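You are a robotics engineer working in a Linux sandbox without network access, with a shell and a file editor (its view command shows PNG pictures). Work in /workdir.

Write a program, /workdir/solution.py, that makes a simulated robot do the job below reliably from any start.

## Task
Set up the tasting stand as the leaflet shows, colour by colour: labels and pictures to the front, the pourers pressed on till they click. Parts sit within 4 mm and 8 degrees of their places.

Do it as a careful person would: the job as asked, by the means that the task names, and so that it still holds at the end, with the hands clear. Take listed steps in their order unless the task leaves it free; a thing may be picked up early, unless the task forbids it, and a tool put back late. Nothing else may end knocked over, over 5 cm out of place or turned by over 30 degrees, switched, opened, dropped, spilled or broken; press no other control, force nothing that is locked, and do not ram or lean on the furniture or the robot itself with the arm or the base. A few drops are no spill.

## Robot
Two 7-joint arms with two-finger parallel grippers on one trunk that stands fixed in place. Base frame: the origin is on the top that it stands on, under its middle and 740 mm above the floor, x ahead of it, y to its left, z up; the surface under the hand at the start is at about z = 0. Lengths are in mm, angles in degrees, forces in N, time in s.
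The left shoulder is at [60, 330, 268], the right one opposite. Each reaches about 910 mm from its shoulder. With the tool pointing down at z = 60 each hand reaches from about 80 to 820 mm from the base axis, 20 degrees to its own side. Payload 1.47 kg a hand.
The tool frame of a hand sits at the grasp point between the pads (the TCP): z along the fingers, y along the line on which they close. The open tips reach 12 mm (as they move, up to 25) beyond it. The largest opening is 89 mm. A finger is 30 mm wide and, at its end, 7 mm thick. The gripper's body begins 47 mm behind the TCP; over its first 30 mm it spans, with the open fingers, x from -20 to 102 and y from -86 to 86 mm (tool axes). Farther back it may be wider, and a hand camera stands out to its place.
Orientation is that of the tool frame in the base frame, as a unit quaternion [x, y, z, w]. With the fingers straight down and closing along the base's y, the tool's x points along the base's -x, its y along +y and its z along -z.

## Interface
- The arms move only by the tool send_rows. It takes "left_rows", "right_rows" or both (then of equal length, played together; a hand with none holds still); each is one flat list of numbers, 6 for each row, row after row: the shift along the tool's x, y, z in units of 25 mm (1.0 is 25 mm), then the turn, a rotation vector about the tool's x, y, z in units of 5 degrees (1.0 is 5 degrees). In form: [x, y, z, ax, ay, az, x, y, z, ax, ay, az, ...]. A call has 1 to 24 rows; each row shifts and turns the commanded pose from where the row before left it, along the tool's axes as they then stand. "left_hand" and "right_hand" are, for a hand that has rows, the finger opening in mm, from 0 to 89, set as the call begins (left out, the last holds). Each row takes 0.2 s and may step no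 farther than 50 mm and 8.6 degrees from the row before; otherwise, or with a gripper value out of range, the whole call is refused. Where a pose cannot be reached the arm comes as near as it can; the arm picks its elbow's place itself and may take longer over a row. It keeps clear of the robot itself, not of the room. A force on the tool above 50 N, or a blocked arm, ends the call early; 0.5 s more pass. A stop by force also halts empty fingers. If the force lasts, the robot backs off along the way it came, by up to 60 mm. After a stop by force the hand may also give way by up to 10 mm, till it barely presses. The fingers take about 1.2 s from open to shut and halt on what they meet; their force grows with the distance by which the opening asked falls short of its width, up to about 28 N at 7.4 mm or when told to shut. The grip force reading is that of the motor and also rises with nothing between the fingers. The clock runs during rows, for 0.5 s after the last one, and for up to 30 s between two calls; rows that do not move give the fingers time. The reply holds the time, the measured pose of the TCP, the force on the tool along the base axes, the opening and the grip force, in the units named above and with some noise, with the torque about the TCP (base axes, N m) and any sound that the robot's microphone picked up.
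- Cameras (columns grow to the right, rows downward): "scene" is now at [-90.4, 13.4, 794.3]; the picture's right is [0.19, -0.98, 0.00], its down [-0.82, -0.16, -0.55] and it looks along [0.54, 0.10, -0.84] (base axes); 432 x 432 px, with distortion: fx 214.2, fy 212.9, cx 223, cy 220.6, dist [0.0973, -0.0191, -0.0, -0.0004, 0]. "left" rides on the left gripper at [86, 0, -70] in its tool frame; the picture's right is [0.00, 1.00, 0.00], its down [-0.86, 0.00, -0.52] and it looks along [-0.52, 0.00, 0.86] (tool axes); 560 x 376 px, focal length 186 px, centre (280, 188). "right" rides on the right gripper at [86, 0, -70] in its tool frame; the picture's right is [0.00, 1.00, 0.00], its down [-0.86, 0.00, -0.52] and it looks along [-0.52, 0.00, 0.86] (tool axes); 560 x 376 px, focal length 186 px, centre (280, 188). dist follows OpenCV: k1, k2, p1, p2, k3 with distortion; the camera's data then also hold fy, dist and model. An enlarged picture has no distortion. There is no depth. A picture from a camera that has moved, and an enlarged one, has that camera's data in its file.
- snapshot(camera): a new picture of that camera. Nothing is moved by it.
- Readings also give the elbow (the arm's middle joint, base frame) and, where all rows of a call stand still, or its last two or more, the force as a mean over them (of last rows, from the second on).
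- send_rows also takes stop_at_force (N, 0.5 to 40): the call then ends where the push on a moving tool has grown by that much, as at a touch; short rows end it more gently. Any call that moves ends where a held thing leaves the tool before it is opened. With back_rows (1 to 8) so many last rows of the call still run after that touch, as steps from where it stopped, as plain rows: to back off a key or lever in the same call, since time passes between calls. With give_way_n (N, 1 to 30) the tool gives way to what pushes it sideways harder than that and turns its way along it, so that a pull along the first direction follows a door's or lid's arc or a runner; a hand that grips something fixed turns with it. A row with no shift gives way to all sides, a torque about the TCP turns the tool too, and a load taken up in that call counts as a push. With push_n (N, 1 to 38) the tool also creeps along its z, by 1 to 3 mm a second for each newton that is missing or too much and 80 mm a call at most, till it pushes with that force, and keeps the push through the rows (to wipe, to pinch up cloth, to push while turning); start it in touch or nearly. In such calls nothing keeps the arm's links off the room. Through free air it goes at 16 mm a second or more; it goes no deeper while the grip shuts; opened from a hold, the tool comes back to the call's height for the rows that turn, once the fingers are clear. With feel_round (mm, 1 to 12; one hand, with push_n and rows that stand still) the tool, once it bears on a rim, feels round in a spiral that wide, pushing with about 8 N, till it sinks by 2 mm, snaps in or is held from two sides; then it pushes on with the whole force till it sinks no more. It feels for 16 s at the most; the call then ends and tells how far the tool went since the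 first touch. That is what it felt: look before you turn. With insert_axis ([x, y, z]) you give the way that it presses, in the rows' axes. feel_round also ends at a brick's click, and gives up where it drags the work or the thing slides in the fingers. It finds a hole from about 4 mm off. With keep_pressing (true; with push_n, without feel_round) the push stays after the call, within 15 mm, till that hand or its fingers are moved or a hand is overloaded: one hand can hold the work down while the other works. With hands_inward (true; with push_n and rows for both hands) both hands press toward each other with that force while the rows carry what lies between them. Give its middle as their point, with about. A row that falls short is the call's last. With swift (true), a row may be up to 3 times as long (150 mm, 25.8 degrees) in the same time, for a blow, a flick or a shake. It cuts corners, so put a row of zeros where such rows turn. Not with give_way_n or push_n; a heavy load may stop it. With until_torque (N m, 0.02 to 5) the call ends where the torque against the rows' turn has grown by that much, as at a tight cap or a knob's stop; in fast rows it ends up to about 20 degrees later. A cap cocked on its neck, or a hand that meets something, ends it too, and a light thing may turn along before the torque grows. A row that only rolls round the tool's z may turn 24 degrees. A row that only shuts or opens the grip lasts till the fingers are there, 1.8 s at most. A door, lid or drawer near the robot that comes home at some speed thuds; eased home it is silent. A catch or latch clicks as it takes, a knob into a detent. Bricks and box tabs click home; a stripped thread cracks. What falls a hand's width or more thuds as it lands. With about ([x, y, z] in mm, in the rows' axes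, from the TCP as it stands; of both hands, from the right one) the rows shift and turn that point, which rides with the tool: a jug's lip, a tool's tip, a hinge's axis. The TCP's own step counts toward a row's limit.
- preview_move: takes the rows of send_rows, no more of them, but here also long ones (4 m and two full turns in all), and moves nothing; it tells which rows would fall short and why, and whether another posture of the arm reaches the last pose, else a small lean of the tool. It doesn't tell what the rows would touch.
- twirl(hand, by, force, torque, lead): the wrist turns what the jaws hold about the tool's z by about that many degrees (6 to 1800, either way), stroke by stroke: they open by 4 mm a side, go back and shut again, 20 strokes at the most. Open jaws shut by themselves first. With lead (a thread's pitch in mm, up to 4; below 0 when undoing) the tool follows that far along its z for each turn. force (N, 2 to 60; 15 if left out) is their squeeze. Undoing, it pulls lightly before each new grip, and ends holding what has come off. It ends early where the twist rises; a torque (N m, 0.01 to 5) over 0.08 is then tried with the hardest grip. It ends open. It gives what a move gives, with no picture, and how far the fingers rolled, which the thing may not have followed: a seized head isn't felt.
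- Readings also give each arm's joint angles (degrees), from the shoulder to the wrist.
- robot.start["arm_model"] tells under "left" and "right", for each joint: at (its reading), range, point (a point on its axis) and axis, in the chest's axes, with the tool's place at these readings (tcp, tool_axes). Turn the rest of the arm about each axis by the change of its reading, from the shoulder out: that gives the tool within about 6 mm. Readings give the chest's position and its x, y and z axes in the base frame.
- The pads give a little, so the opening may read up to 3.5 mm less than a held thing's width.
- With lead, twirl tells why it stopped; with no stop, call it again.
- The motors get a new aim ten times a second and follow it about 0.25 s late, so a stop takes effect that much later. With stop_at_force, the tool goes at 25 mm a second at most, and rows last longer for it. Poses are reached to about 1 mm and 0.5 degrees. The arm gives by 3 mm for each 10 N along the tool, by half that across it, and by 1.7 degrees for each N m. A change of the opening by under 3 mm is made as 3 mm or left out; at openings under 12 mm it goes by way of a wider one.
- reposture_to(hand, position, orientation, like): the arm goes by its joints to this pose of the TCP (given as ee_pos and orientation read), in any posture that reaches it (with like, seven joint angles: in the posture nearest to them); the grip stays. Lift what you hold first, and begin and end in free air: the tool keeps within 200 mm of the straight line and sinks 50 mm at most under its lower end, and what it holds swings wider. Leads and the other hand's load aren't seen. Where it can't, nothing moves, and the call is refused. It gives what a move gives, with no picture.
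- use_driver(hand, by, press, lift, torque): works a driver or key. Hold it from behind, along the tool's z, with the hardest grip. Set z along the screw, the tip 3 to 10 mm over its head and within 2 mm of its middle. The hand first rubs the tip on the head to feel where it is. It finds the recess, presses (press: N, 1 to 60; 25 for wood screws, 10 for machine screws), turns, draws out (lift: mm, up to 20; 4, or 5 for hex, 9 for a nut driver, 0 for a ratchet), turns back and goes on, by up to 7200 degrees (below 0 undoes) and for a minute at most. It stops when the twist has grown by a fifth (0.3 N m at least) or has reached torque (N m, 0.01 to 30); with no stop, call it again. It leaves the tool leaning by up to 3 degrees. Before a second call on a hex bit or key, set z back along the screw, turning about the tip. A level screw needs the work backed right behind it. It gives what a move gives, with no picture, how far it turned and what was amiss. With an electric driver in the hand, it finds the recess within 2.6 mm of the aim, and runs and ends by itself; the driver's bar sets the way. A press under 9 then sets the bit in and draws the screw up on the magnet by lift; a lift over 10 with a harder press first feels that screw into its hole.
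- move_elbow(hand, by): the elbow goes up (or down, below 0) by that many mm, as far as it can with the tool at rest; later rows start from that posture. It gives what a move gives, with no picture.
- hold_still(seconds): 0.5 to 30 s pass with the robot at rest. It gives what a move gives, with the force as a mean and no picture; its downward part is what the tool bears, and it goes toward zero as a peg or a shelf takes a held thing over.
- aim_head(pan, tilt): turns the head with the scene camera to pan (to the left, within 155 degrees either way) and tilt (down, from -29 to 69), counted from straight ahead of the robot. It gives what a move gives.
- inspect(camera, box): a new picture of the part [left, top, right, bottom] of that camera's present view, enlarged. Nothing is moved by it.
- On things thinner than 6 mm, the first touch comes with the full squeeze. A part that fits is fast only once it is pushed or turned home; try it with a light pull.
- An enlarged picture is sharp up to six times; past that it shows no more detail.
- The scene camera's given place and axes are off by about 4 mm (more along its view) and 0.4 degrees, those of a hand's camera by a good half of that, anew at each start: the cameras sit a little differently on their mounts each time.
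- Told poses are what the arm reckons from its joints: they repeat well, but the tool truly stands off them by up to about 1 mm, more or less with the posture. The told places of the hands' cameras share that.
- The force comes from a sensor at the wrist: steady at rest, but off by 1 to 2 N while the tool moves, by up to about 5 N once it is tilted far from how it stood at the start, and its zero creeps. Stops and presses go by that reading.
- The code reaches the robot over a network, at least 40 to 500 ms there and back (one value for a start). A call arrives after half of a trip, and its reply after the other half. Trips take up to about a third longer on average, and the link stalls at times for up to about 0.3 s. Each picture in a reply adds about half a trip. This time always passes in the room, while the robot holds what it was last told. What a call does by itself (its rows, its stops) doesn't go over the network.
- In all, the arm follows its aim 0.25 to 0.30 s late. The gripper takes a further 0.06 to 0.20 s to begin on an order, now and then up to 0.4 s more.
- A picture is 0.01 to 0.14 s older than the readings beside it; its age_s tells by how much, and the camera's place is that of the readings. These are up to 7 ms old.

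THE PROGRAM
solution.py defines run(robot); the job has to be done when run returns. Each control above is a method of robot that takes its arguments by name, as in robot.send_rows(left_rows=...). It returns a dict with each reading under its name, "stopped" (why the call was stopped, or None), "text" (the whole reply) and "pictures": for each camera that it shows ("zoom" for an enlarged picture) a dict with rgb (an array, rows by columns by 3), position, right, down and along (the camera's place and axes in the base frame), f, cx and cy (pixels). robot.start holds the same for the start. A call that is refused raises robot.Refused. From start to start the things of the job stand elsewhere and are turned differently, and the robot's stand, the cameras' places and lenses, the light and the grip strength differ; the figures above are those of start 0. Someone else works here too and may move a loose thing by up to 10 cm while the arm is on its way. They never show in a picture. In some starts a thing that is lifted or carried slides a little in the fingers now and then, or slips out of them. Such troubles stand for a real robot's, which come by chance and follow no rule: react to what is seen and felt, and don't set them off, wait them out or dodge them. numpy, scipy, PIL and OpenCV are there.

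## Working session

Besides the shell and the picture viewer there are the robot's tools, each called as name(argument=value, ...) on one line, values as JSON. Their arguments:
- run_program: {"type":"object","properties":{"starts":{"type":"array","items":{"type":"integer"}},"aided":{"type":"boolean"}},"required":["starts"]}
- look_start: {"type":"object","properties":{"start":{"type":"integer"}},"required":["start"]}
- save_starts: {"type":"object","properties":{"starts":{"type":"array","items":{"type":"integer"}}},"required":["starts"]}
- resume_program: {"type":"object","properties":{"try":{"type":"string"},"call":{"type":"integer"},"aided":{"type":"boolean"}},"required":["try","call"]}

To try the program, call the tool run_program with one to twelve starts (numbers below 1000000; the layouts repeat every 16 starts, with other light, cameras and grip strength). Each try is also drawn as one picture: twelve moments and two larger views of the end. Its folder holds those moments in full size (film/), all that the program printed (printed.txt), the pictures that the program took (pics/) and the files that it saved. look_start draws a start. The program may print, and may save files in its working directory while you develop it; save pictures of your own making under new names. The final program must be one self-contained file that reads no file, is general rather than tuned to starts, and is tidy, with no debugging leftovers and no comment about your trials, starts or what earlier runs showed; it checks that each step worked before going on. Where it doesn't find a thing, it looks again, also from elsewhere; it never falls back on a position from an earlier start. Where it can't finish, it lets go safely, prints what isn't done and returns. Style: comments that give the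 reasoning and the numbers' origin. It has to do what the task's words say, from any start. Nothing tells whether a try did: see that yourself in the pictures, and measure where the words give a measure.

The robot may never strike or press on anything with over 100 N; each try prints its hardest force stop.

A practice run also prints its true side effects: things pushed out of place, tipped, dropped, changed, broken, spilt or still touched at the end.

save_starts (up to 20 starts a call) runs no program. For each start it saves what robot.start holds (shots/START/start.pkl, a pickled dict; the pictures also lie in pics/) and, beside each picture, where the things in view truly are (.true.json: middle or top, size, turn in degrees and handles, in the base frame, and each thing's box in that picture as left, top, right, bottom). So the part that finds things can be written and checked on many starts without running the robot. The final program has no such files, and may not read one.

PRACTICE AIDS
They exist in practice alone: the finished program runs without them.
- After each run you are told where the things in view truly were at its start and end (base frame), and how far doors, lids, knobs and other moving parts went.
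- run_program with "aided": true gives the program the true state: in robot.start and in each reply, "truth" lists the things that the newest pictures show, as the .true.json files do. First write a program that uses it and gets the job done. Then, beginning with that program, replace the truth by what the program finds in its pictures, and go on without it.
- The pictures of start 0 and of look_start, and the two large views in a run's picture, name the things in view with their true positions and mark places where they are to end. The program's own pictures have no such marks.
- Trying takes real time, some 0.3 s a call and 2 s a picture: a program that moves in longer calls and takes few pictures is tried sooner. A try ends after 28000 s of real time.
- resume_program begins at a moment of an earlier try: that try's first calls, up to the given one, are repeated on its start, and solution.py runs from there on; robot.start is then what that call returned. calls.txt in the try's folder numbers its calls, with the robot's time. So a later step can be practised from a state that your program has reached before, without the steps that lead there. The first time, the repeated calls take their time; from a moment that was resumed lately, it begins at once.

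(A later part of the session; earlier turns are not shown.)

```bash
cd /workdir; sed -n 300,405p src/c_view.py; cat src/f_plan.py src/g_body.py
```

```text
def ring(radius, z, count=32):
    angles = np.radians(np.arange(count) * 360 / count)
    return np.c_[radius * np.cos(angles), radius * np.sin(angles), np.full(count, z)]


def oblong(half_x, half_y, z, rounding=0.0):
    """The corners of a level rectangle, counterclockwise; rounded ones in three steps."""
    if not rounding:
        return np.array([(half_x, half_y, z), (-half_x, half_y, z),
                         (-half_x, -half_y, z), (half_x, -half_y, z)])
    arcs = ring(rounding, 0, 12)[(np.arange(4)[:, None] * 3 + np.arange(4)) % 12]
    return (oblong(half_x - rounding, half_y - rounding, z)[:, None] + arcs).reshape(-1, 3)


def trace(loop, step, eye=None):
    """Points along a closed line and its directions there, evenly spaced as seen from an eye."""
    sides = np.roll(loop, -1, 0) - loop
    lengths = length(sides if eye is None else np.cross(sides, unit(loop - eye))) + 1e-6
    ends = np.cumsum(lengths)
    marks = np.arange(step / 2, ends[-1], step)
    side = np.searchsorted(ends, marks)
    share = 1 - (ends[side] - marks) / lengths[side]
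    return np.c_[loop[side] + sides[side] * share[:, None], unit(sides[side])]


def silhouette(corners_, view, pose, step):
    """The outline of a convex body in a view, traced in the body's own axes."""
    hull = cv2.convexHull(view.pixels(carry(pose, corners_)).astype(np.float32), returnPoints=False)
    return trace(corners_[hull[:, 0]], step, carry(inverse(pose), [view.eye]))


class EdgeProbe:
    """The edges that a view shows near some lines of a model.

    Through each traced point a short probe is laid, across the line and the sight. Where the
    picture changes most along it is an edge. Given a material, edges that have it on the
    inside alone are preferred.
    """

    def __init__(self, view, pose, traced, reach, material=None, screens=()):
        points, along = carry(pose, traced[:, :3]), traced[:, 3:] @ pose[:3, :3].T
        across = unit(np.cross(along, points - view.eye))
        seen = view.at(view.seen, points + np.array([-2, 2])[:, None, None] * across).min(0) > 0
        seen[seen] = view.sees(points[seen], screens)
        self.view, self.points, self.across = view, points[seen], across[seen]
        self.offsets = np.linspace(-reach, reach, 51)
        self.strength = np.zeros((seen.sum(), len(self.offsets)))
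        self.pixel = carry(inverse(view.pose), self.points)[:, 2:] / view.lens[0, 0]    # in mm
        if not seen.any():
            return
        probes = self.points[:, None] + self.across[:, None] * self.offsets[:, None]
        profile = np.mean([
            cv2.remap(view.contrast, view.pixels(probes + along[seen, None] * aside).astype("f4"),
                      None, cv2.INTER_CUBIC, borderMode=cv2.BORDER_REPLICATE)
            for aside in (-1, -0.5, 0, 0.5, 1)], 0)
        slope = gaussian_filter1d(profile, 1, axis=1, order=1)
        change = length(slope) * self.pixel / (self.offsets[1] - self.offsets[0])
        peak = (change[:, 1:-1] > change[:, :-2]) & (change[:, 1:-1] >= change[:, 2:])
        # The grain of a picture makes changes of up to about 0.015 a pixel.
        self.strength[:, 1:-1] = peak * (change ** 2 / (change ** 2 + 0.03 ** 2))[:, 1:-1]
        if material:
            aside = (self.across * (0.5 + 2 * self.pixel))[:, None]
            within, beyond = (view.at(view.shows(material), probes + way * aside) for way in (-1, 1))
            self.strength *= 0.15 + 0.85 * (within - beyond).clip(0)

    def levers(self, frame):
        """How far each point moves along its probe as a frame shifts and turns in its own axes."""
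        turning = np.radians(np.cross(self.points - frame[:3, 3], self.across))
        return np.c_[self.across @ frame[:3, :3], turning @ frame[:3, :3]]


def fit_edges(probes_at, pose, freedom, reaches=(6, 3), pivot=np.eye(4), seats=()):
    """Draws a model onto the edges near it. Returns its pose and the share of it that fits.

    probes_at(pose, reach) lays the probes. freedom is how far the pose may be off: three
    shifts and three turns of the pivot, a frame that is given in the model's axes. The seats
    of the cameras that are named are corrected along with it.
    """
    first = pose @ pivot
    for reach in reaches:
        probes = [probe for probe in probes_at(pose, reach) if len(probe.points)]
        if not probes:
            return pose, 0.0
        frame = pose @ pivot
        levers = np.concatenate([
            np.hstack([probe.levers(frame)] + [-probe.levers(probe.view.pose)
                                               * (probe.view.camera is camera) for camera in seats])
            for probe in probes])
        spreads = np.r_[freedom, SEAT_ERROR * len(seats)] + 1e-4
        so_far = np.concatenate([untwist(inverse(first) @ frame)]
                                + [untwist(camera.seat) for camera in seats])
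        strength = np.concatenate([probe.strength for probe in probes])
        pixel = np.concatenate([probe.pixel for probe in probes])
        offsets, change = probes[0].offsets, np.zeros(len(spreads))
        # Each point is drawn to the edges near it, within a width that narrows step by step.
        for width in np.geomspace(reach / 2.5, 0.45, 14):
            widths = np.maximum(width, 0.8 * pixel)
            pulls = strength * np.exp(-((offsets - (levers @ change)[:, None]) / widths) ** 2 / 2)
            fitting = pulls.max(1)
            # Neighbouring points err alike, so ten of them count as one.
            pulls /= (pulls.sum(1, keepdims=True) + 0.3) * 10 * widths ** 2
            change = np.linalg.solve((levers.T * pulls.sum(1)) @ levers + np.diag(spreads ** -2),
                                     levers.T @ (pulls @ offsets) - so_far / spreads ** 2)
        pose = frame @ twist(change[:6]) @ inverse(pivot)
# ------------------------------------------------------------------- planning a transfer

PAD_HALF, PAD_LENGTH = 15, 36
RELEASE = 9         # the fingers open by this much to let go
HOVER = 65          # a part is brought to this height over its goal, and looked at there
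BUDGET = 14         # a plain transfer costs about 1.5; one dearer than this is not tried
Transfer = namedtuple("Transfer", "cost arm grasp width opening rise posture goal")


@functools.cache
def grasp_families(kind):
    """All ways to pinch a kind of part, as (tool poses in the part's axes, prices, width).

    The grasps of one family differ only by a small shift, so the arm reaches all or none.
    A grasp is cheap where the pads cover much of the part, in their middle and near its own.
    """
    part = kind("", np.eye(4))
    families = []
    for grip in kind.grips:
        tip = fingertip(grip.width)
        face = grid(np.arange(-grip.half, grip.half + 1), [0], np.arange(grip.bottom, grip.top + 1))
        x, z = grid(range(-16, 17, 2), np.linspace(grip.bottom - 6, grip.top + 4, 19)).T
        for tilt in (0, *np.outer((8, 16, *range(30, 151, 15)), (1, -1)).ravel()):
            tools = shift(x, 0, z) @ spin("y", 180 + tilt) @ shift(z=-tip)
            on_pad = carry(inverse(tools), face) - (0, 0, tip - PAD_LENGTH / 2)
            inset = ((PAD_HALF, PAD_LENGTH / 2) - np.abs(on_pad[..., ::2])).min(2)
            weights = ((inset - 1.5) / 3).clip(0, 1)        # the pads' edges are rounded
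            weights /= weights.sum(1, keepdims=True) + 1e-9
            middles = weights @ face
            extent = np.sqrt(12 * (weights * length(face - middles[:, None]) ** 2).sum(1)).clip(1)
            lever = length(carry(grip.frames[0], middles) - (0, 0, kind.skin_top / 2))
            prices = (grip.price + 10 / extent + (lever / extent / 2) ** 2
                      + (6 / inset.max(1).clip(1)) ** 2
                      + ((weights * on_pad[..., 0]).sum(1) / 14) ** 2)
            good = (extent > 6) & (inset.max(1) > 5)
            for opening, gap in ((grip.width, -1.5), (FULL_OPEN, 6)):
                good &= gap_of_balls(part.solids(), grip.frames[0] @ tools, hand_balls(opening)) > gap
            for stretch in np.unique((z - z.min()) // 40):
                members = np.flatnonzero(good & ((z - z.min()) // 40 == stretch))
                if len(members):
                    families += [(frame @ tools[members], prices[members], grip.width)
                                 for frame in grip.frames]
    return families


def raised(tools, height):
    """Tool poses moved upward, in the plane in which the fingers pass a part."""
    closing = tools[..., :3, 1]
    return shift(*(height * unit((0, 0, 1) - closing * closing[..., 2:])).T) @ tools


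def slant_price(part, tool):
    """A price for a leaning hand, a camera on its low side, and fingers that close off level."""
    return (((180 - lean(tool)) / 55) ** 2 + max(-tool[2, 0], 0)
            + (tool[2, 1] / (0.25 if part.symmetry else 0.4)) ** 2)


def repeat_price(part, tool):
    """A price for being within 45 degrees and mm of a pick that has failed."""
    return sum(4 * max(1 - length(untwist(inverse(pick) @ tool)) / 45, 0) for pick in part.bad_picks)


def nearby(solids, places):
    """The solids that a hand at one of these places could meet."""
    return [solid for solid in solids if distance([solid], places).min() < 260] or solids[:1]


def hand_gap(solids, tools, opening):
    """The hand's clearance on its way down to each of these poses."""
    return np.min([gap_of_balls(solids, raised(tools, height), hand_balls(opening))
                   for height in (0, 30, 70)], 0)


def tightness(gaps):
    """A price for coming close. Poses are known to about 1 mm, and 9 mm is ample."""
    return np.where(gaps > 0.8, 4 * (1 - gaps / 9).clip(0) ** 2 + 0.2 * (1 - gaps / 30).clip(0), np.inf)


def best_place(arm, obstacles, tools, hand, prices):
    """Of many places for the tool, the number of the cheapest in reach, and its cost."""
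    # A hand that leans toward its shoulder is the likeliest to get there.
    outward = (tools[:, :3, 2] * unit(tools[:, :3, 3] - arm.shoulder))[:, :2].sum(1)
    prices = prices + 0.5 * (outward.max() - outward)
    best = None, np.inf
    for number in np.argsort(prices)[:30]:
        if prices[number] + 0.5 >= best[1]:
            break
        cost = arm.reach(obstacles, [raised(tools[number], HOVER), tools[number]], hand)[1] / 2
        if prices[number] + cost < best[1]:
            best = number, prices[number] + cost
    return best


def plan_transfer(body, part, goals, goal_prices, budget=BUDGET):
    """The cheapest way for one hand to bring a part to one of these goals, or None."""
    ground, things = body.world.ground(), body.world.things([part]) + KEEP_OFF
    round_part, round_goals = nearby(things, part.middle), nearby(things, goals[:, :3, 3])
    obstacles = {arm: body.obstacles(arm, [part]) for arm in body.arms}
    families = [(grasps, prices + slant_price(part, part.pose @ grasps[0])
                 + slant_price(part, goals[0] @ grasps[0])
                 + repeat_price(part, part.pose @ grasps[0]), width)
                for grasps, prices, width in grasp_families(type(part))]
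    top = np.concatenate(part.pieces(0))[:, 2].max()
    best = Transfer(budget, *[None] * 7)
    for grasps, prices, width in sorted(families, key=lambda family: family[1].min()):
        if prices.min() + 0.7 > best.cost:      # the arm's postures cost about that at least
            break
        # The tips come forward as the fingers shut, and must still clear the ground then.
        clear = np.min([gap_of_balls(ground, pose @ grasps, hand_balls(width))
                        for pose in (part.pose, goals[0])], 0) > 1.5
        if not clear.any():
            continue
        grasps, margins = grasps[clear], (9, 6, 4, 2.5)
        prices = prices[clear] + [
            tightness(hand_gap(round_part, part.pose @ grasps, width + 2 * margin))
            + tightness(np.array(margin)) for margin in margins]
        on_stand = tightness(gap_of_balls([body.world.stand_solid()], goals[0] @ grasps,
                                          hand_balls(width)))
        margin, member = np.unravel_index((prices + on_stand).argmin(), prices.shape)
        price, grasp, opening = prices[margin, member], grasps[member], width + 2 * margins[margin]
        if price + 0.7 > best.cost:
            continue
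        pick, places = part.pose @ grasp, goals @ grasp
        # The part may lie nearer to the robot than the hand is let come.
        hand = np.r_[hand_balls(opening), part.balls(inverse(grasp)) - (0, 0, 0, 22)]
        rise = max(top + 25 - carry(pick, hand_balls(width)[:8, :3])[:, 2].min(), 50)
        place_prices = goal_prices + tightness(hand_gap(round_goals, places, width + RELEASE))
        for arm in body.arms:
            posture, cost = arm.reach(obstacles[arm], [raised(pick, rise), pick], hand)
            cost = price + cost / 2 + 0.3 * (arm is not body.working)
            if cost < best.cost:
                number, more = best_place(arm, obstacles[arm], places, hand, place_prices)
                if cost + more < best.cost:
                    best = Transfer(cost + more, arm, grasp, width, opening, rise, posture,
                                    goals[number])
    return best if best.arm else None


def bare_goals(world, part, tip):
    """Poses for a part, tipped that way, on a few bare spots, and their prices."""
    depth, width = TABLE_SIZE
    spots = carry(world.room, grid(range(110 - depth, -150, 15), range(150, width - 110, 15), [0]))
    gaps = distance(world.things([part]) + FEET, spots + (0, 0, BOARD_TOP + 5))
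    # A hand can lean every way at about 470 mm from its shoulder.
    reaches = np.abs(np.array([length(spots - foot[:3, 3] * (1, 1, 0)) for foot, _, _ in FEET]) - 470)
    prices = (3 * (1 - gaps / 95).clip(0) ** 2 + (reaches.min(0) / 200) ** 2
              + length(spots - part.middle) / 800)
    turns = spin("z", np.arange(0, 360, 30)) @ tip @ shift(z=-part.height / 2)
    footprint = np.concatenate([corners(solid) for solid in part.solids(12, np.eye(4))])
    goals, goal_prices = [], []
    for number in np.argsort(prices):
        if len(goals) == 6:
            break
        if gaps[number] < part.height / 2 + 5 and lean(tip) > 20 or gaps[number] < 40:
            continue
        # A board does as well as the table, but not its edge.
        poses = shift(*spots[number]) @ turns
        poses = poses[np.ptp(world.floor(carry(poses, footprint)), axis=1) == 0]
        if len(poses) >= len(turns) / 2:
            goals.append(part.lowered(poses, world.floor))
            goal_prices += [prices[number]] * len(poses)
            gaps[length(spots - spots[number]) < 100] = 0
    if not goals:
        raise Setback("there is no bare spot on the table")
    return np.concatenate(goals), np.array(goal_prices)


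def plan_standing_up(body, part, budget):
    return plan_transfer(body, part, *bare_goals(body.world, part, np.eye(4)), budget)


def plan_laying_out(body, part, budget):
    """A transfer that lays a part down where, and turned so that, it is easy to stand up."""
    flat = abs(part.pose[2, 1]) > 0.7 and isinstance(part, Tile)
    goals, prices = bare_goals(body.world, part, part.rests[int(flat)])
    # That takes a hand which leans toward the part's top, and so can turn it up by 90 degrees.
    middles = carry(goals, [(0, 0, part.height / 2)])[:, 0] + (0, 0, 20)
    tools = shift(*middles.T) @ spin("z", heading(goals[:, :, 2])) @ spin("y", 30) @ spin("x", 180)
    obstacles, hand = {arm: body.obstacles(arm, [part]) for arm in body.arms}, hand_balls(FULL_OPEN)
    prices += tightness(hand_gap(body.world.things([part]), tools, FULL_OPEN))
    prices += [min(arm.reach(obstacles[arm], [tool], hand)[1] for arm in body.arms) / 2
               for tool in tools]
    return plan_transfer(body, part, goals, prices, budget)


# ------------------------------------------------------------------- the robot as a whole

class Body:
    """Both arms with their cameras. One works at a time; the other waits out of the way."""

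    def __init__(self, robot, world):
        self.link, self.world = Link(robot), world
        self.arms = [Arm(self.link, "left"), Arm(self.link, "right")]
        self.cameras = {arm: Camera(arm) for arm in self.arms}
        self.working = None

    def other(self, arm):
        return self.arms[arm is self.arms[0]]

    def either(self, first):
        return [first, self.other(first)]

    def rest_posture(self, arm):
        """Raised over its own shoulder, turned as far as the furniture asks for."""
        postures = grid(range(-10, 91, 20), (-8, 8), [0], [42], [0], [65], [0])
        postures[:, 6] = np.clip(arm.joints[6], -90, 90)
        gaps = arm.travel_gap(Obstacles(self.world.solids(), TRUNK), postures)
        return postures[np.argmax(gaps.clip(None, 40) - 0.05 * np.abs(postures[:, 0]))]

    def obstacles(self, arm, without=()):
        other = self.other(arm)
        posture = other.joints if self.working is arm else self.rest_posture(other)
        return Obstacles(self.world.solids(without=(arm.load, *without)), other.solids(posture))

    def rest(self, arm):
        other = self.other(arm)
        arm.travel(Obstacles(self.world.solids(), other.solids(other.joints)), self.rest_posture(arm))

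    def withdraw(self):
        """Takes the hands clear of the work."""
        if self.working:
            self.working.rise()
            self.rest(self.working)

    def travel(self, arm, posture):
        if self.working is not arm:
            self.rest(self.other(arm))
            self.working = arm
        arm.travel(self.obstacles(arm), posture)

    def aim(self, arms, target, eyes, prices):
        """Points a camera at the target from the cheapest eye in reach, and returns it.

        The arms are given in the order of preference.
        """
        away = eyes - target
        facing = (shift(*eyes.T) @ spin("z", bearing(away[:, 1], away[:, 0]))
                  @ spin("y", 180 + bearing(length(away[:, :2]), away[:, 2])))
        # The fingers fill the picture's lower part, so the target goes above its middle.
        rolls = spin("z", np.arange(0, 360, 30)) @ spin("x", -14) @ inverse(CAMERA_MOUNT)
        tools = (facing[:, None] @ rolls).reshape(-1, 4, 4)
        prices = np.repeat(prices, len(rolls)) + ((180 - lean(tools)) / 75) ** 2
        order = np.argsort(prices)[:600]
        offers = []
        for arm in arms:
            obstacles, hand = self.obstacles(arm), arm.hand(FULL_OPEN)
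            # Fingers that are half shut reach 12 mm farther.
            clear = gap_of_balls(obstacles.things + FEET, tools[order], hand) > TRAVEL_GAP + 12
            best, own = np.inf, []
            for i in order[clear][:150]:
                if prices[i] > best:
                    break
                posture, cost = arm.reach(obstacles, tools[i:i + 1], hand)
                if cost < np.inf:
                    best = min(best, prices[i] + cost)
                    own.append((prices[i] + cost + 2 * arms.index(arm), arm, posture))
            offers += sorted(own, key=lambda offer: offer[0])[:3]
            if best < 3:
                break
        for _, arm, posture in sorted(offers, key=lambda offer: offer[0]):
            try:
                self.travel(arm, posture)
            except NoWay as setback:
                log(setback)
                continue
            return self.cameras[arm]
        raise NoWay("no camera can be brought to look there")

    def look_from(self, arms, target, direction, slope, reach):
        """Aims from about that compass direction, slope and distance, with a free sight."""
        changes = grid(range(-180, 180, 20), (-24, -12, 0, 12, 24), (1, 1.25, 1.6))
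        slopes = (slope + changes[:, 1]).clip(20, 88)
        rays = spin("z", direction + changes[:, 0]) @ spin("y", -slopes)
        eyes = target + rays[:, :3, 0] * reach * changes[:, 2:]
        prices = (changes[:, 0] / 40) ** 2 + (changes[:, 1] / 18) ** 2 + 3 * (changes[:, 2] - 1)
        itself = [part for part in self.world.known() if length(part.middle - target) < 15]
        sight = target + (eyes - target)[:, None] * np.linspace(0.15, 0.9, 14)[:, None]
        prices += 3 * (1 - distance(self.world.solids(itself), sight).min(1) / 20).clip(0, 1.5)
        return self.aim(arms, target, eyes, prices)
```

```bash
cd /workdir; cat src/h_look.py src/i_hand.py
```

```text
# ------------------------------------------------------------------------------ looking

STAND_FIT = 0.55    # the stand's edges are crisper: they fit by about 0.8
PRINTED = 0.045     # print_on gives 0.056 and more for a label, 0.036 at most for a plain face
BLANK = 0.027       # below this there is surely no print
# From where the table is looked over: a place on it, compass direction and slope.
SURVEY = {"left": ((-480, 900, 180, 66), (-250, 880, -90, 75), (-550, 880, -90, 75),
                   (-560, 940, 90, 75), (-330, 940, 90, 75)),
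          "right": ((-400, 300, -90, 75), (-480, 400, 180, 66), (-250, 380, 90, 75),
                    (-550, 380, 90, 75))}


class Lookout:
    """Finds things with the hand cameras, and keeps the world up to date."""

    def __init__(self, body):
        self.body, self.world = body, body.world

    def tour(self, arms, stops):
        """Yields the camera at each stop (target, direction, slope, distance) that is in reach."""
        for stop in stops:
            try:
                yield self.body.look_from(arms, *stop)
            except NoWay:
                continue
            except Setback as setback:
                print(setback)

    def find_surroundings(self):
        """Finds the walls first, so that the arms can keep clear of them."""
        world, body = self.world, self.body
        views = []
        for arm, camera in body.cameras.items():
            views.append(View(camera, body.link.readings["pictures"][arm.side]))
            camera.learn_cast(views[-1:])
        world.leaflet, _ = find_leaflet(views)
        # The easel stands against the back wall; that does as the room for a look at the wall.
        world.room, world.doubt = world.leaflet @ spin("z", 90) @ shift(103, -575), 50
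        for arms, along in ((body.arms[::-1], 350), (body.arms, 720)):
            eye, target = carry(world.room, [(-450, along, 440), (-100, along, 100)])
            eyes = eye + grid((-50, 0, 50), (-120, -50, 0, 50, 120), (0, 50, 120))
            for arm in arms:
                body.working = arm      # so that the other stays put while the walls are in doubt
                with contextlib.suppress(NoWay):
                    camera = body.aim([arm], target, eyes, length(eyes - eye) / 60)
                    views.append(View(camera, camera.snapshot()))
                    break
        body.working = None
        world.room, _ = find_room(views, world.room)
        world.room, world.doubt = fit_room(views, world)[0], 20
        log('room', xyy(world.room), 'guess', xyy(world.leaflet @ spin("z", 90) @ shift(103, -575)))

    def look_over_table(self, arm, turn=0):
        room = self.world.room
        stops = [(carry(room, [(x, y, 0)])[0], heading(room[:, 0]) + direction + turn, slope, 430)
                 for x, y, direction, slope in SURVEY[arm.side]]
        return [camera.wide_view() for camera in self.tour(self.body.either(arm), stops)]

    def look_round(self, place):
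        """Wide views of a place on the table from three sides."""
        arm = self.body.working
        turn = heading(arm.shoulder - place) + RANDOM.uniform(-20, 20)
        stops = [(place * (1, 1, 0), turn + side, 64, 330) for side in (110, 0, -110)]
        return [camera.wide_view() for camera in self.tour(self.body.either(arm), stops)]

    def calibrate(self, arm, views):
        """Learns how a camera sits on its hand, from views of the stand from several sides."""
        world, camera = self.world, self.body.cameras[arm]
        middle = carry(world.stand, [(0, 0, STAND_TOP)])[0]
        stops = [(middle, heading(arm.shoulder - middle) + turn, slope, 200)
                 for turn, slope in ((70, 60), (-70, 60), (180, 75))]
        views = [view for view in views if view.camera is camera]
        views += [camera.close_view(corners(world.stand_solid())) for _ in self.tour([arm], stops)]
        world.stand, _ = fit_stand(views, world.stand, world.screens()[1:], (6, 4, 3), [camera])

    def survey(self):
        """Finds the stand, the boards and the parts."""
        world, body = self.world, self.body
        views, cameras = [], list(body.cameras.values())
        for turn in (0, 45):
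            views += [view for arm in body.arms for view in self.look_over_table(arm, turn)]
            for camera in cameras:
                camera.seat = np.eye(4)
                camera.learn_cast([view for view in views if view.camera is camera])
            world.room, world.doubt = fit_room(views, world)[0], 8
            world.stand, _ = find_stand(views, world.room)
            world.stand, share = fit_stand(views, world.stand, (), (12, 8, 5, 4), cameras)
            log('survey stand', round(share, 2), 'room', xyy(world.room))
            if share > STAND_FIT:
                break
        else:
            raise Setback("the stand was not found")
        world.columns = read_columns(views, world.stand)
        world.boards = find_boards(views, world.room)
        find_parts(views, world, FAINT)
        tiles = np.reshape([part.middle for part in world.loose() if isinstance(part, Tile)], (-1, 3))
        racks = np.array([board @ spin("z", turn) for board in world.boards for turn in (0, 180)])
        off_rails = length(carry(inverse(racks), tiles)[..., :2] - RAILS.mean(0)).sum(1)
        world.rack, world.surveyed = racks[off_rails.argmin()], True
        for arm in body.arms[::-1]:
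            self.calibrate(arm, views)

    def gone(self, views):
        """The parts whose colour these views don't show where they were."""
        shares = {part: colour_share(part, views, self.world) for part in self.world.known()}
        log('gone', sorted((round(float(s), 2), str(p)) for p, s in shares.items() if s == s)[:3], sum(s == s for s in shares.values()))
        return [part for part, share in shares.items() if share < 0.08]

    def glance(self, camera):
        """Makes sure that the loose things round the hand are still where they were."""
        gone = [part for part in self.gone([View(camera, camera.snapshot())]) if not part.column]
        if gone:
            raise Setback("; ".join(str(part.lose("has been moved")) for part in gone))

    def take_stock(self, views):
        """Finds the stand and the missing parts anew, as far as these views show them."""
        world = self.world
        top = carry(world.stand, grid(COLUMNS, (SLOT_Y, POCKET_Y), [STAND_TOP]))
        on_stand = [view for view in views if view.sees(top, ()).mean() > 0.7]
        if on_stand:
            _, before = fit_stand(on_stand, world.stand, world.screens()[1:])
            log('stock stand', round(before, 2))
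            if before < STAND_FIT:
                pose, share = fit_stand(on_stand, find_stand(views, world.room)[0], (), (12, 8, 5, 3))
                if share > before + 0.1:
                    world.move_stand(pose)
        for part in self.gone(views):
            if not part.column:
                print(part.lose("has been moved"))
        find_parts(views, world, SURE)

    def search(self, wanted):
        """Looks for missing parts where they were last; for the wanted one all over the table."""
        views = []
        for part in self.world.parts:
            place, part.last_place = part.last_place, None
            if part.pose is None and place is not None:
                self.take_stock(views := self.look_round(place))
        for arm in self.body.either(self.body.working):
            if wanted.pose is None:
                views += self.look_over_table(arm, RANDOM.uniform(-60, 60))
                self.take_stock(views)
        if wanted.pose is None:
            find_parts(views, self.world, FAINT)
        if wanted.pose is None:
            self.world.unsure = True    # the bottles hide much, so the next look is at the stand
            raise Setback(f"the {wanted} was not found")

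    def close_views(self, part, arm, directions, slope):
        stops = [(part.middle, direction, slope, 130 + 0.6 * part.height)
                 for direction in directions]
        return [camera.close_view(np.concatenate(part.pieces(22)))
                for camera in self.tour(self.body.either(arm), stops)]

    def study(self, part, arm):
        """Finds a part's exact pose, and its front, from two opposite sides."""
        world = self.world
        sides = heading(part.pose[:, 2]) + np.array([90, -90])
        if part.upright:        # over a corner, so that two faces show each time
            sides = heading(part.pose[:, 1]) + 40 + np.arange(0, 360, part.symmetry or 10)
        side = sides[np.abs(wrap(sides - heading(arm.shoulder - part.middle) - 90)).argmin()]
        # After a failure the view is varied, since glare may have spoilt it.
        aside, steeper = min(part.failures, 2) * RANDOM.uniform((-12, -3), (12, 6))
        views = self.close_views(part, arm, (side + aside, side + aside + 180),
                                 (50 if part.upright else 58) + steeper)
        pose, merit = confirm(part, views, world) if world.column_under(part) else (None, 0)
        if merit < SURE:
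            layers = [colour_layers(view, part.colour, world, [part]) for view in views]
            pose, merit = max((pose, merit), pin_down(part, views, layers, world, part.middle),
                              key=lambda found: found[1])
        log('study', part, round(merit, 2), part.debug)
        if merit < GOOD_FIT:
            world.mirages.append((type(part), part.middle))
            raise part.lose("is not where it was")
        part.pose = pose
        if part.label is not None:
            self.find_front(part, arm, views)
        return views

    def find_front(self, part, arm, views):
        """Turns the part's pose till its -y side is the printed one, the right way up."""
        screens = self.world.screens([part])
        poses = part.pose @ spin("z", np.arange(0, 360, part.symmetry))
        untried = list(range(len(poses)))
        while True:
            prints = np.array([print_on(part.label, pose, views, screens) for pose in poses])
            log('prints', prints.round(3))
            if (prints > PRINTED).any():
                break
            if not part.upright:    # it may lie on its front; that shows once it stands
                return
            if not untried:
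                raise Setback(f"the front of the {part} doesn't show")
            side = max(untried, key=lambda side: np.nan_to_num(prints[side], nan=1))
            untried.remove(side)
            views += self.close_views(part, arm, [heading(-poses[side][:, 1])], 42)
        front = poses[np.nanargmax(prints)]
        if isinstance(part, Tile):
            log('header', print_on(part.header, front, views, screens))
            blank = print_on(part.header, front, views, screens) < BLANK
            part.pose = front @ shift(z=part.height) @ spin("y", 180) if blank else front
        elif part.upright:
            part.pose = front

    def inspect(self):
        """Looks at the stand from the front. What looks wrong from all sides is loose again."""
        world, doubted = self.world, []
        unproved = sorted((part for part in world.parts if part.column),
                          key=lambda part: world.columns[part.column])
        for aside, slope in ((0, 50), (0, 50), (25, 40), (-25, 40), (0, 70)):
            if not unproved:
                break
            first = unproved[0].middle
            parts = [part for part in unproved if length((part.middle - first)[:2]) < 139]
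            points = np.concatenate([piece for part in parts for piece in part.pieces(10)])
            stop = points.mean(0), heading(-world.stand[:, 1]) + aside, slope, 250
            for camera in self.tour(self.body.either(self.body.working), [stop]):
                views = [camera.close_view(points)]
                for part in parts:
                    if self.looks_right(part, views):
                        unproved.remove(part)
                    elif not np.isnan(colour_share(part, views, world)):
                        doubted.append(part)
        log('unseen', *unproved)
        for part in unproved:
            if part in doubted:
                print(f"the {part} doesn't look right in its seat")
                part.column = None

    def looks_right(self, part, views):
        pose, merit = confirm(part, views, self.world)
        if merit: log('inspect', part, round(merit, 2))
        if part.symmetry and print_on(part.label, pose, views, self.world.screens([part])) < BLANK:
            return False
        return merit > GOOD_FIT


# ----------------------------------------------------------------------------- handling

TOUCH = 4           # the force reading wavers by 1 to 2 N while the tool moves
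LIGHT_PINCH = 6     # an empty pourer gives by so much under about 2 N
HARDEST_PRESS = 40  # push fits take up to 35 N, and the robot stops itself at 50


def press(arm):
    """Pushes straight down, harder step by step, and eases off. Tells whether it clicked."""
    start, clicks = arm.tool, arm.link.clicks
    unloaded, asked = arm.reading("force")[2], np.zeros(6)
    # The arm gives by about 0.55 mm a newton, so a step adds under 4 N. It also bends aside
    # under the load, and each step takes that back. A hand that sinks far is sliding off.
    for _ in range(20):
        sunk, push = start[2, 3] - arm.tool[2, 3], arm.reading("force")[2] - unloaded
        if arm.link.clicks > clicks or push > HARDEST_PRESS or sunk > 6:
            break
        step = untwist(inverse(arm.tool) @ shift(z=-sunk - 2) @ start)
        asked += step
        if arm.send([step])["stopped"]:     # the robot has then backed off by itself
            return arm.link.clicks > clicks
    arm.send([(untwist(inverse(start) @ arm.tool) - asked) / 4] * 4)
    return arm.link.clicks > clicks


def press_home(body, pourer):
    """Presses a pourer that sits on its bottle, with the fingertips beside its spout."""
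    opening, shoulder = 16, 22
    tools = pourer.pose @ ALL_ROUND @ shift(z=shoulder + fingertip(opening)) @ spin("y", 180)
    prices = tightness(hand_gap(body.world.things([pourer]), tools, opening))
    for arm in body.either(body.working):
        obstacles, hand = body.obstacles(arm), hand_balls(opening)
        number, _ = best_place(arm, obstacles, tools, hand, prices)
        if number is not None:
            way = [raised(tools[number], HOVER), tools[number]]
            arm.set_fingers(opening)
            body.travel(arm, arm.reach(obstacles, way, hand)[0])
            arm.slide(raised(way[1], 10), step=5, stop_at_force=TOUCH)
            arm.slide(raised(way[1], -5), step=1.5, stop_at_force=TOUCH)
            pourer.clicked = press(arm)
            arm.slide(way[0], step=15, opening=opening + 6)
            return


class Handling:
    """One transfer of a part by one hand, from the grasp to the release."""

    def __init__(self, lookout, part, plan):
        self.lookout, self.body, self.world = lookout, lookout.body, lookout.world
        self.part, self.plan, self.origin = part, plan, part.pose
        self.arm, self.camera = plan.arm, self.body.cameras[plan.arm]
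        self.firm = True    # whether the part is held with the full squeeze

    def view_of_part(self):
        return self.camera.close_view(np.concatenate(self.part.pieces(14)))

    def take(self, views):
        """Looks once more from just above the part, then grasps and lifts it."""
        part, plan, arm = self.part, self.plan, self.arm
        screens = self.world.screens([part])
        arm.set_fingers(plan.opening)
        self.body.travel(arm, plan.posture)
        self.lookout.glance(self.camera)
        view = self.view_of_part()
        pose, share = fit_part(part, [view], part.pose, screens, (2, 2, 0.5, 0, 0, 2), (4, 2))
        log('hover', round(share, 2), untwist(inverse(part.pose) @ pose).round(1))
        if share < 0.8 * GOOD_FIT or length(pose[:3, 3] - part.pose[:3, 3]) > 3:
            raise part.lose("has been moved")
        views = [view] + [other for other in views if other.camera is self.camera]
        freedom = (1, 1, 0.5, 0, 0, 2) if part.upright else (1, 1, 1, 2, 2, 2)
        part.pose, _ = fit_part(part, views, part.pose, screens, freedom, (2, 2))
        pick = part.pose @ plan.grasp
        arm.slide(raised(pick, plan.rise - 15), step=8, rest=2)
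        arm.slide(pick, step=5, stop_at_force=2 * TOUCH)
        if length(arm.tool[:3, 3] - pick[:3, 3]) > 3:
            raise Setback(f"the fingers were held up on their way to the {part}")
        self.pinch()
        # Shutting has squared the part up between the pads; its other errors remain.
        error = untwist(inverse(arm.tool) @ pick) * (1, 0, 1, 0, 1, 0)
        arm.load, arm.hold = part, twist(error) @ inverse(plan.grasp)
        if not self.holds() or arm.opening > plan.width + 2.5:
            self.let_go()
            raise part.lose("was not between the fingers")
        arm.slide(raised(arm.tool, plan.rise), step=12)
        self.check_held()

    def pinch(self):
        """A pourer is hollow rubber: with no peg or neck in it, a full squeeze flattens it."""
        arm, width = self.arm, self.plan.width
        if isinstance(self.part, Pourer):
            arm.set_fingers(width - LIGHT_PINCH)
            self.firm = arm.reading("finger_force") > 7
        if self.firm:
            arm.set_fingers(max(width - 9, 0))      # the full squeeze takes 7.4 mm

    def holds(self):
        """The pads give by up to 3.5 mm, and empty fingers at rest read up to 0.3 N."""
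        if not self.firm:
            return self.arm.reading("finger_force") > 0.6
        return self.arm.opening > max(self.plan.width - 5.5, 2)

    def check_held(self):
        part, arm = self.part, self.arm
        part.pose = arm.tool @ arm.hold
        if not self.holds():
            arm.load = None
            raise part.lose("has slipped out of the fingers")

    def look_in_hand(self):
        """Notes where the part has got to, if it has slid down or tilted between the pads."""
        part, arm = self.part, self.arm
        self.check_held()
        views, axes = [self.view_of_part()], spin("z", heading(arm.tool[:, 1]) - 90)
        _, as_taken = fit_part(part, views, part.pose, [], (0.4, 0.3, 0.4, 0, 0.5, 0), (2, 2), axes)
        pose, share = fit_part(part, views, part.pose, [], (2, 0.3, 6, 0, 6, 0), (9, 4, 2), axes)
        log('inhand', round(as_taken, 2), round(share, 2), untwist(inverse(part.pose) @ pose).round(1))
        if share > max(as_taken + 0.08, GOOD_FIT):
            part.pose, arm.hold = pose, inverse(arm.tool) @ pose

    def bring(self, goal):
        """Carries the part to just above a goal."""
        arm = self.arm
        place = goal @ inverse(arm.hold)
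        way = [raised(place, HOVER), place]
        posture, cost = arm.reach(self.body.obstacles(arm), way, arm.hand())
        if cost == np.inf:
            raise NoWay(f"the place for the {self.part} is out of reach")
        self.body.travel(arm, posture)
        self.check_held()

    def lower(self, goal, depth):
        """Lowers the part till it touches; the last so many mm of its way are narrow."""
        arm = self.arm
        arm.slide(raised(goal @ inverse(arm.hold), depth + 22), step=10)
        self.look_in_hand()
        place = goal @ inverse(arm.hold)
        arm.slide(raised(place, depth + 6), step=4, rest=2)
        arm.slide(raised(place, -4), step=1.5, stop_at_force=TOUCH)
        self.check_held()

    def let_go(self):
        part, arm = self.part, self.arm
        part.pose, arm.load = arm.tool @ arm.hold, None
        arm.set_fingers(min(self.plan.width + RELEASE, self.plan.opening))
        arm.slide(raised(arm.tool, HOVER + 15), step=15)

    def set_down(self, goal):
        self.bring(goal)
        self.lower(goal, 4)
        log('short', round(self.part.pose[2, 3] - goal[2, 3], 1))
        if self.part.pose[2, 3] - goal[2, 3] > 8:
            raise Setback(f"the {self.part} came down on something")
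        self.let_go()

    def sight_seat(self, colour):
        """The goal in a column's seat, as the hand's camera sees it from just above."""
        world, part = self.world, self.part
        turn = spin("z", heading(self.plan.goal[:, 0]) - heading(world.stand[:, 0]))
        round_seat = carry(self.plan.goal, oblong(85, 70, STAND_TOP - part.seat[1]))
        pose, share = fit_stand([self.camera.close_view(round_seat)], world.stand, world.screens()[1:])
        log('stand', round(share, 2), untwist(inverse(world.stand) @ pose).round(1))
        if share < STAND_FIT:
            world.unsure = True
            raise Setback("the stand is not where it was")
        world.move_stand(pose)
        goal = world.seat(part, colour) @ (np.eye(4) if part.symmetry else turn)
        if isinstance(part, Pourer):
            bottle = world.seated(Bottle, colour)
            pose, share = fit_part(bottle, [self.camera.close_view(bottle.pieces(15)[1])],
                                   bottle.pose, world.screens([bottle]), (1.5, 1.5, 0, 0, 0, 2), (3, 2))
            log('neck', round(share, 2), untwist(inverse(bottle.pose) @ pose).round(1))
            goal[:2, 3] = pose[:2, 3]
        return goal

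    def is_down(self, goal):
        """Whether the part is on its seat's floor. It may seem high for having slid in the grip."""
        part = self.part
        if part.pose[2, 3] - goal[2, 3] > part.proud:
            self.look_in_hand()
        log('short', round(part.pose[2, 3] - goal[2, 3], 1))
        return part.pose[2, 3] - goal[2, 3] <= part.proud

    def set_in(self, colour):
        """Puts the part into its seat in that colour's column, and looks whether it is there."""
        world, part, arm = self.world, self.part, self.arm
        clicks = arm.link.clicks
        self.bring(self.plan.goal)
        for _ in range(3):
            goal = self.sight_seat(colour)
            self.lower(goal, part.depth)
            if self.is_down(goal):
                break
            reply = arm.send(np.zeros((2, 6)), push_n=10, feel_round=4, insert_axis=(-arm.tool[2, :3]).tolist())
            log('felt', [l for l in reply['text'].split('\n') if not l.startswith(('left', 'right', 'chest', 'head ', 'clock'))])
            self.check_held()
            if self.is_down(goal):
                break
            arm.slide(raised(goal @ inverse(arm.hold), HOVER), step=8)
            self.check_held()
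        else:
            raise Setback(f"the {part} doesn't go into its seat")
        if isinstance(part, Pourer):
            part.clicked = arm.link.clicks > clicks or (self.firm and press(arm))
        self.let_go()
        part.pose, share = fit_part(part, [self.view_of_part()], goal, world.screens([part]),
                                    (2, 2, 1, 0, 0, 3), (3, 2))
        log('placed', round(share, 2), untwist(inverse(goal) @ part.pose).round(1))
        if share < GOOD_FIT:
            part.pose = goal
            raise Setback(f"the {part} doesn't show in its seat")

    def back_out(self):
        """Frees the hand after a setback. What it still holds goes back where it came from."""
        part, arm = self.part, self.arm
        for way_out in (lambda: self.set_down(self.origin), self.set_down_here):
            try:
                arm.rise()
                if arm.load:
                    self.check_held()
                    way_out()
                break
            except Setback as setback:
                print(setback)
        # A part that has slipped out right over its goal has most likely dropped into it.
        if part.pose is None and length(part.last_place[:2] - self.plan.goal[:2, 3]) < 6:
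            part.pose = self.plan.goal

    def set_down_here(self):
        arm = self.arm
        arm.slide(shift(z=-arm.tool[2, 3]) @ arm.tool, step=5, stop_at_force=TOUCH)
        self.let_go()
        print(self.part.lose("had to be let go"))
```

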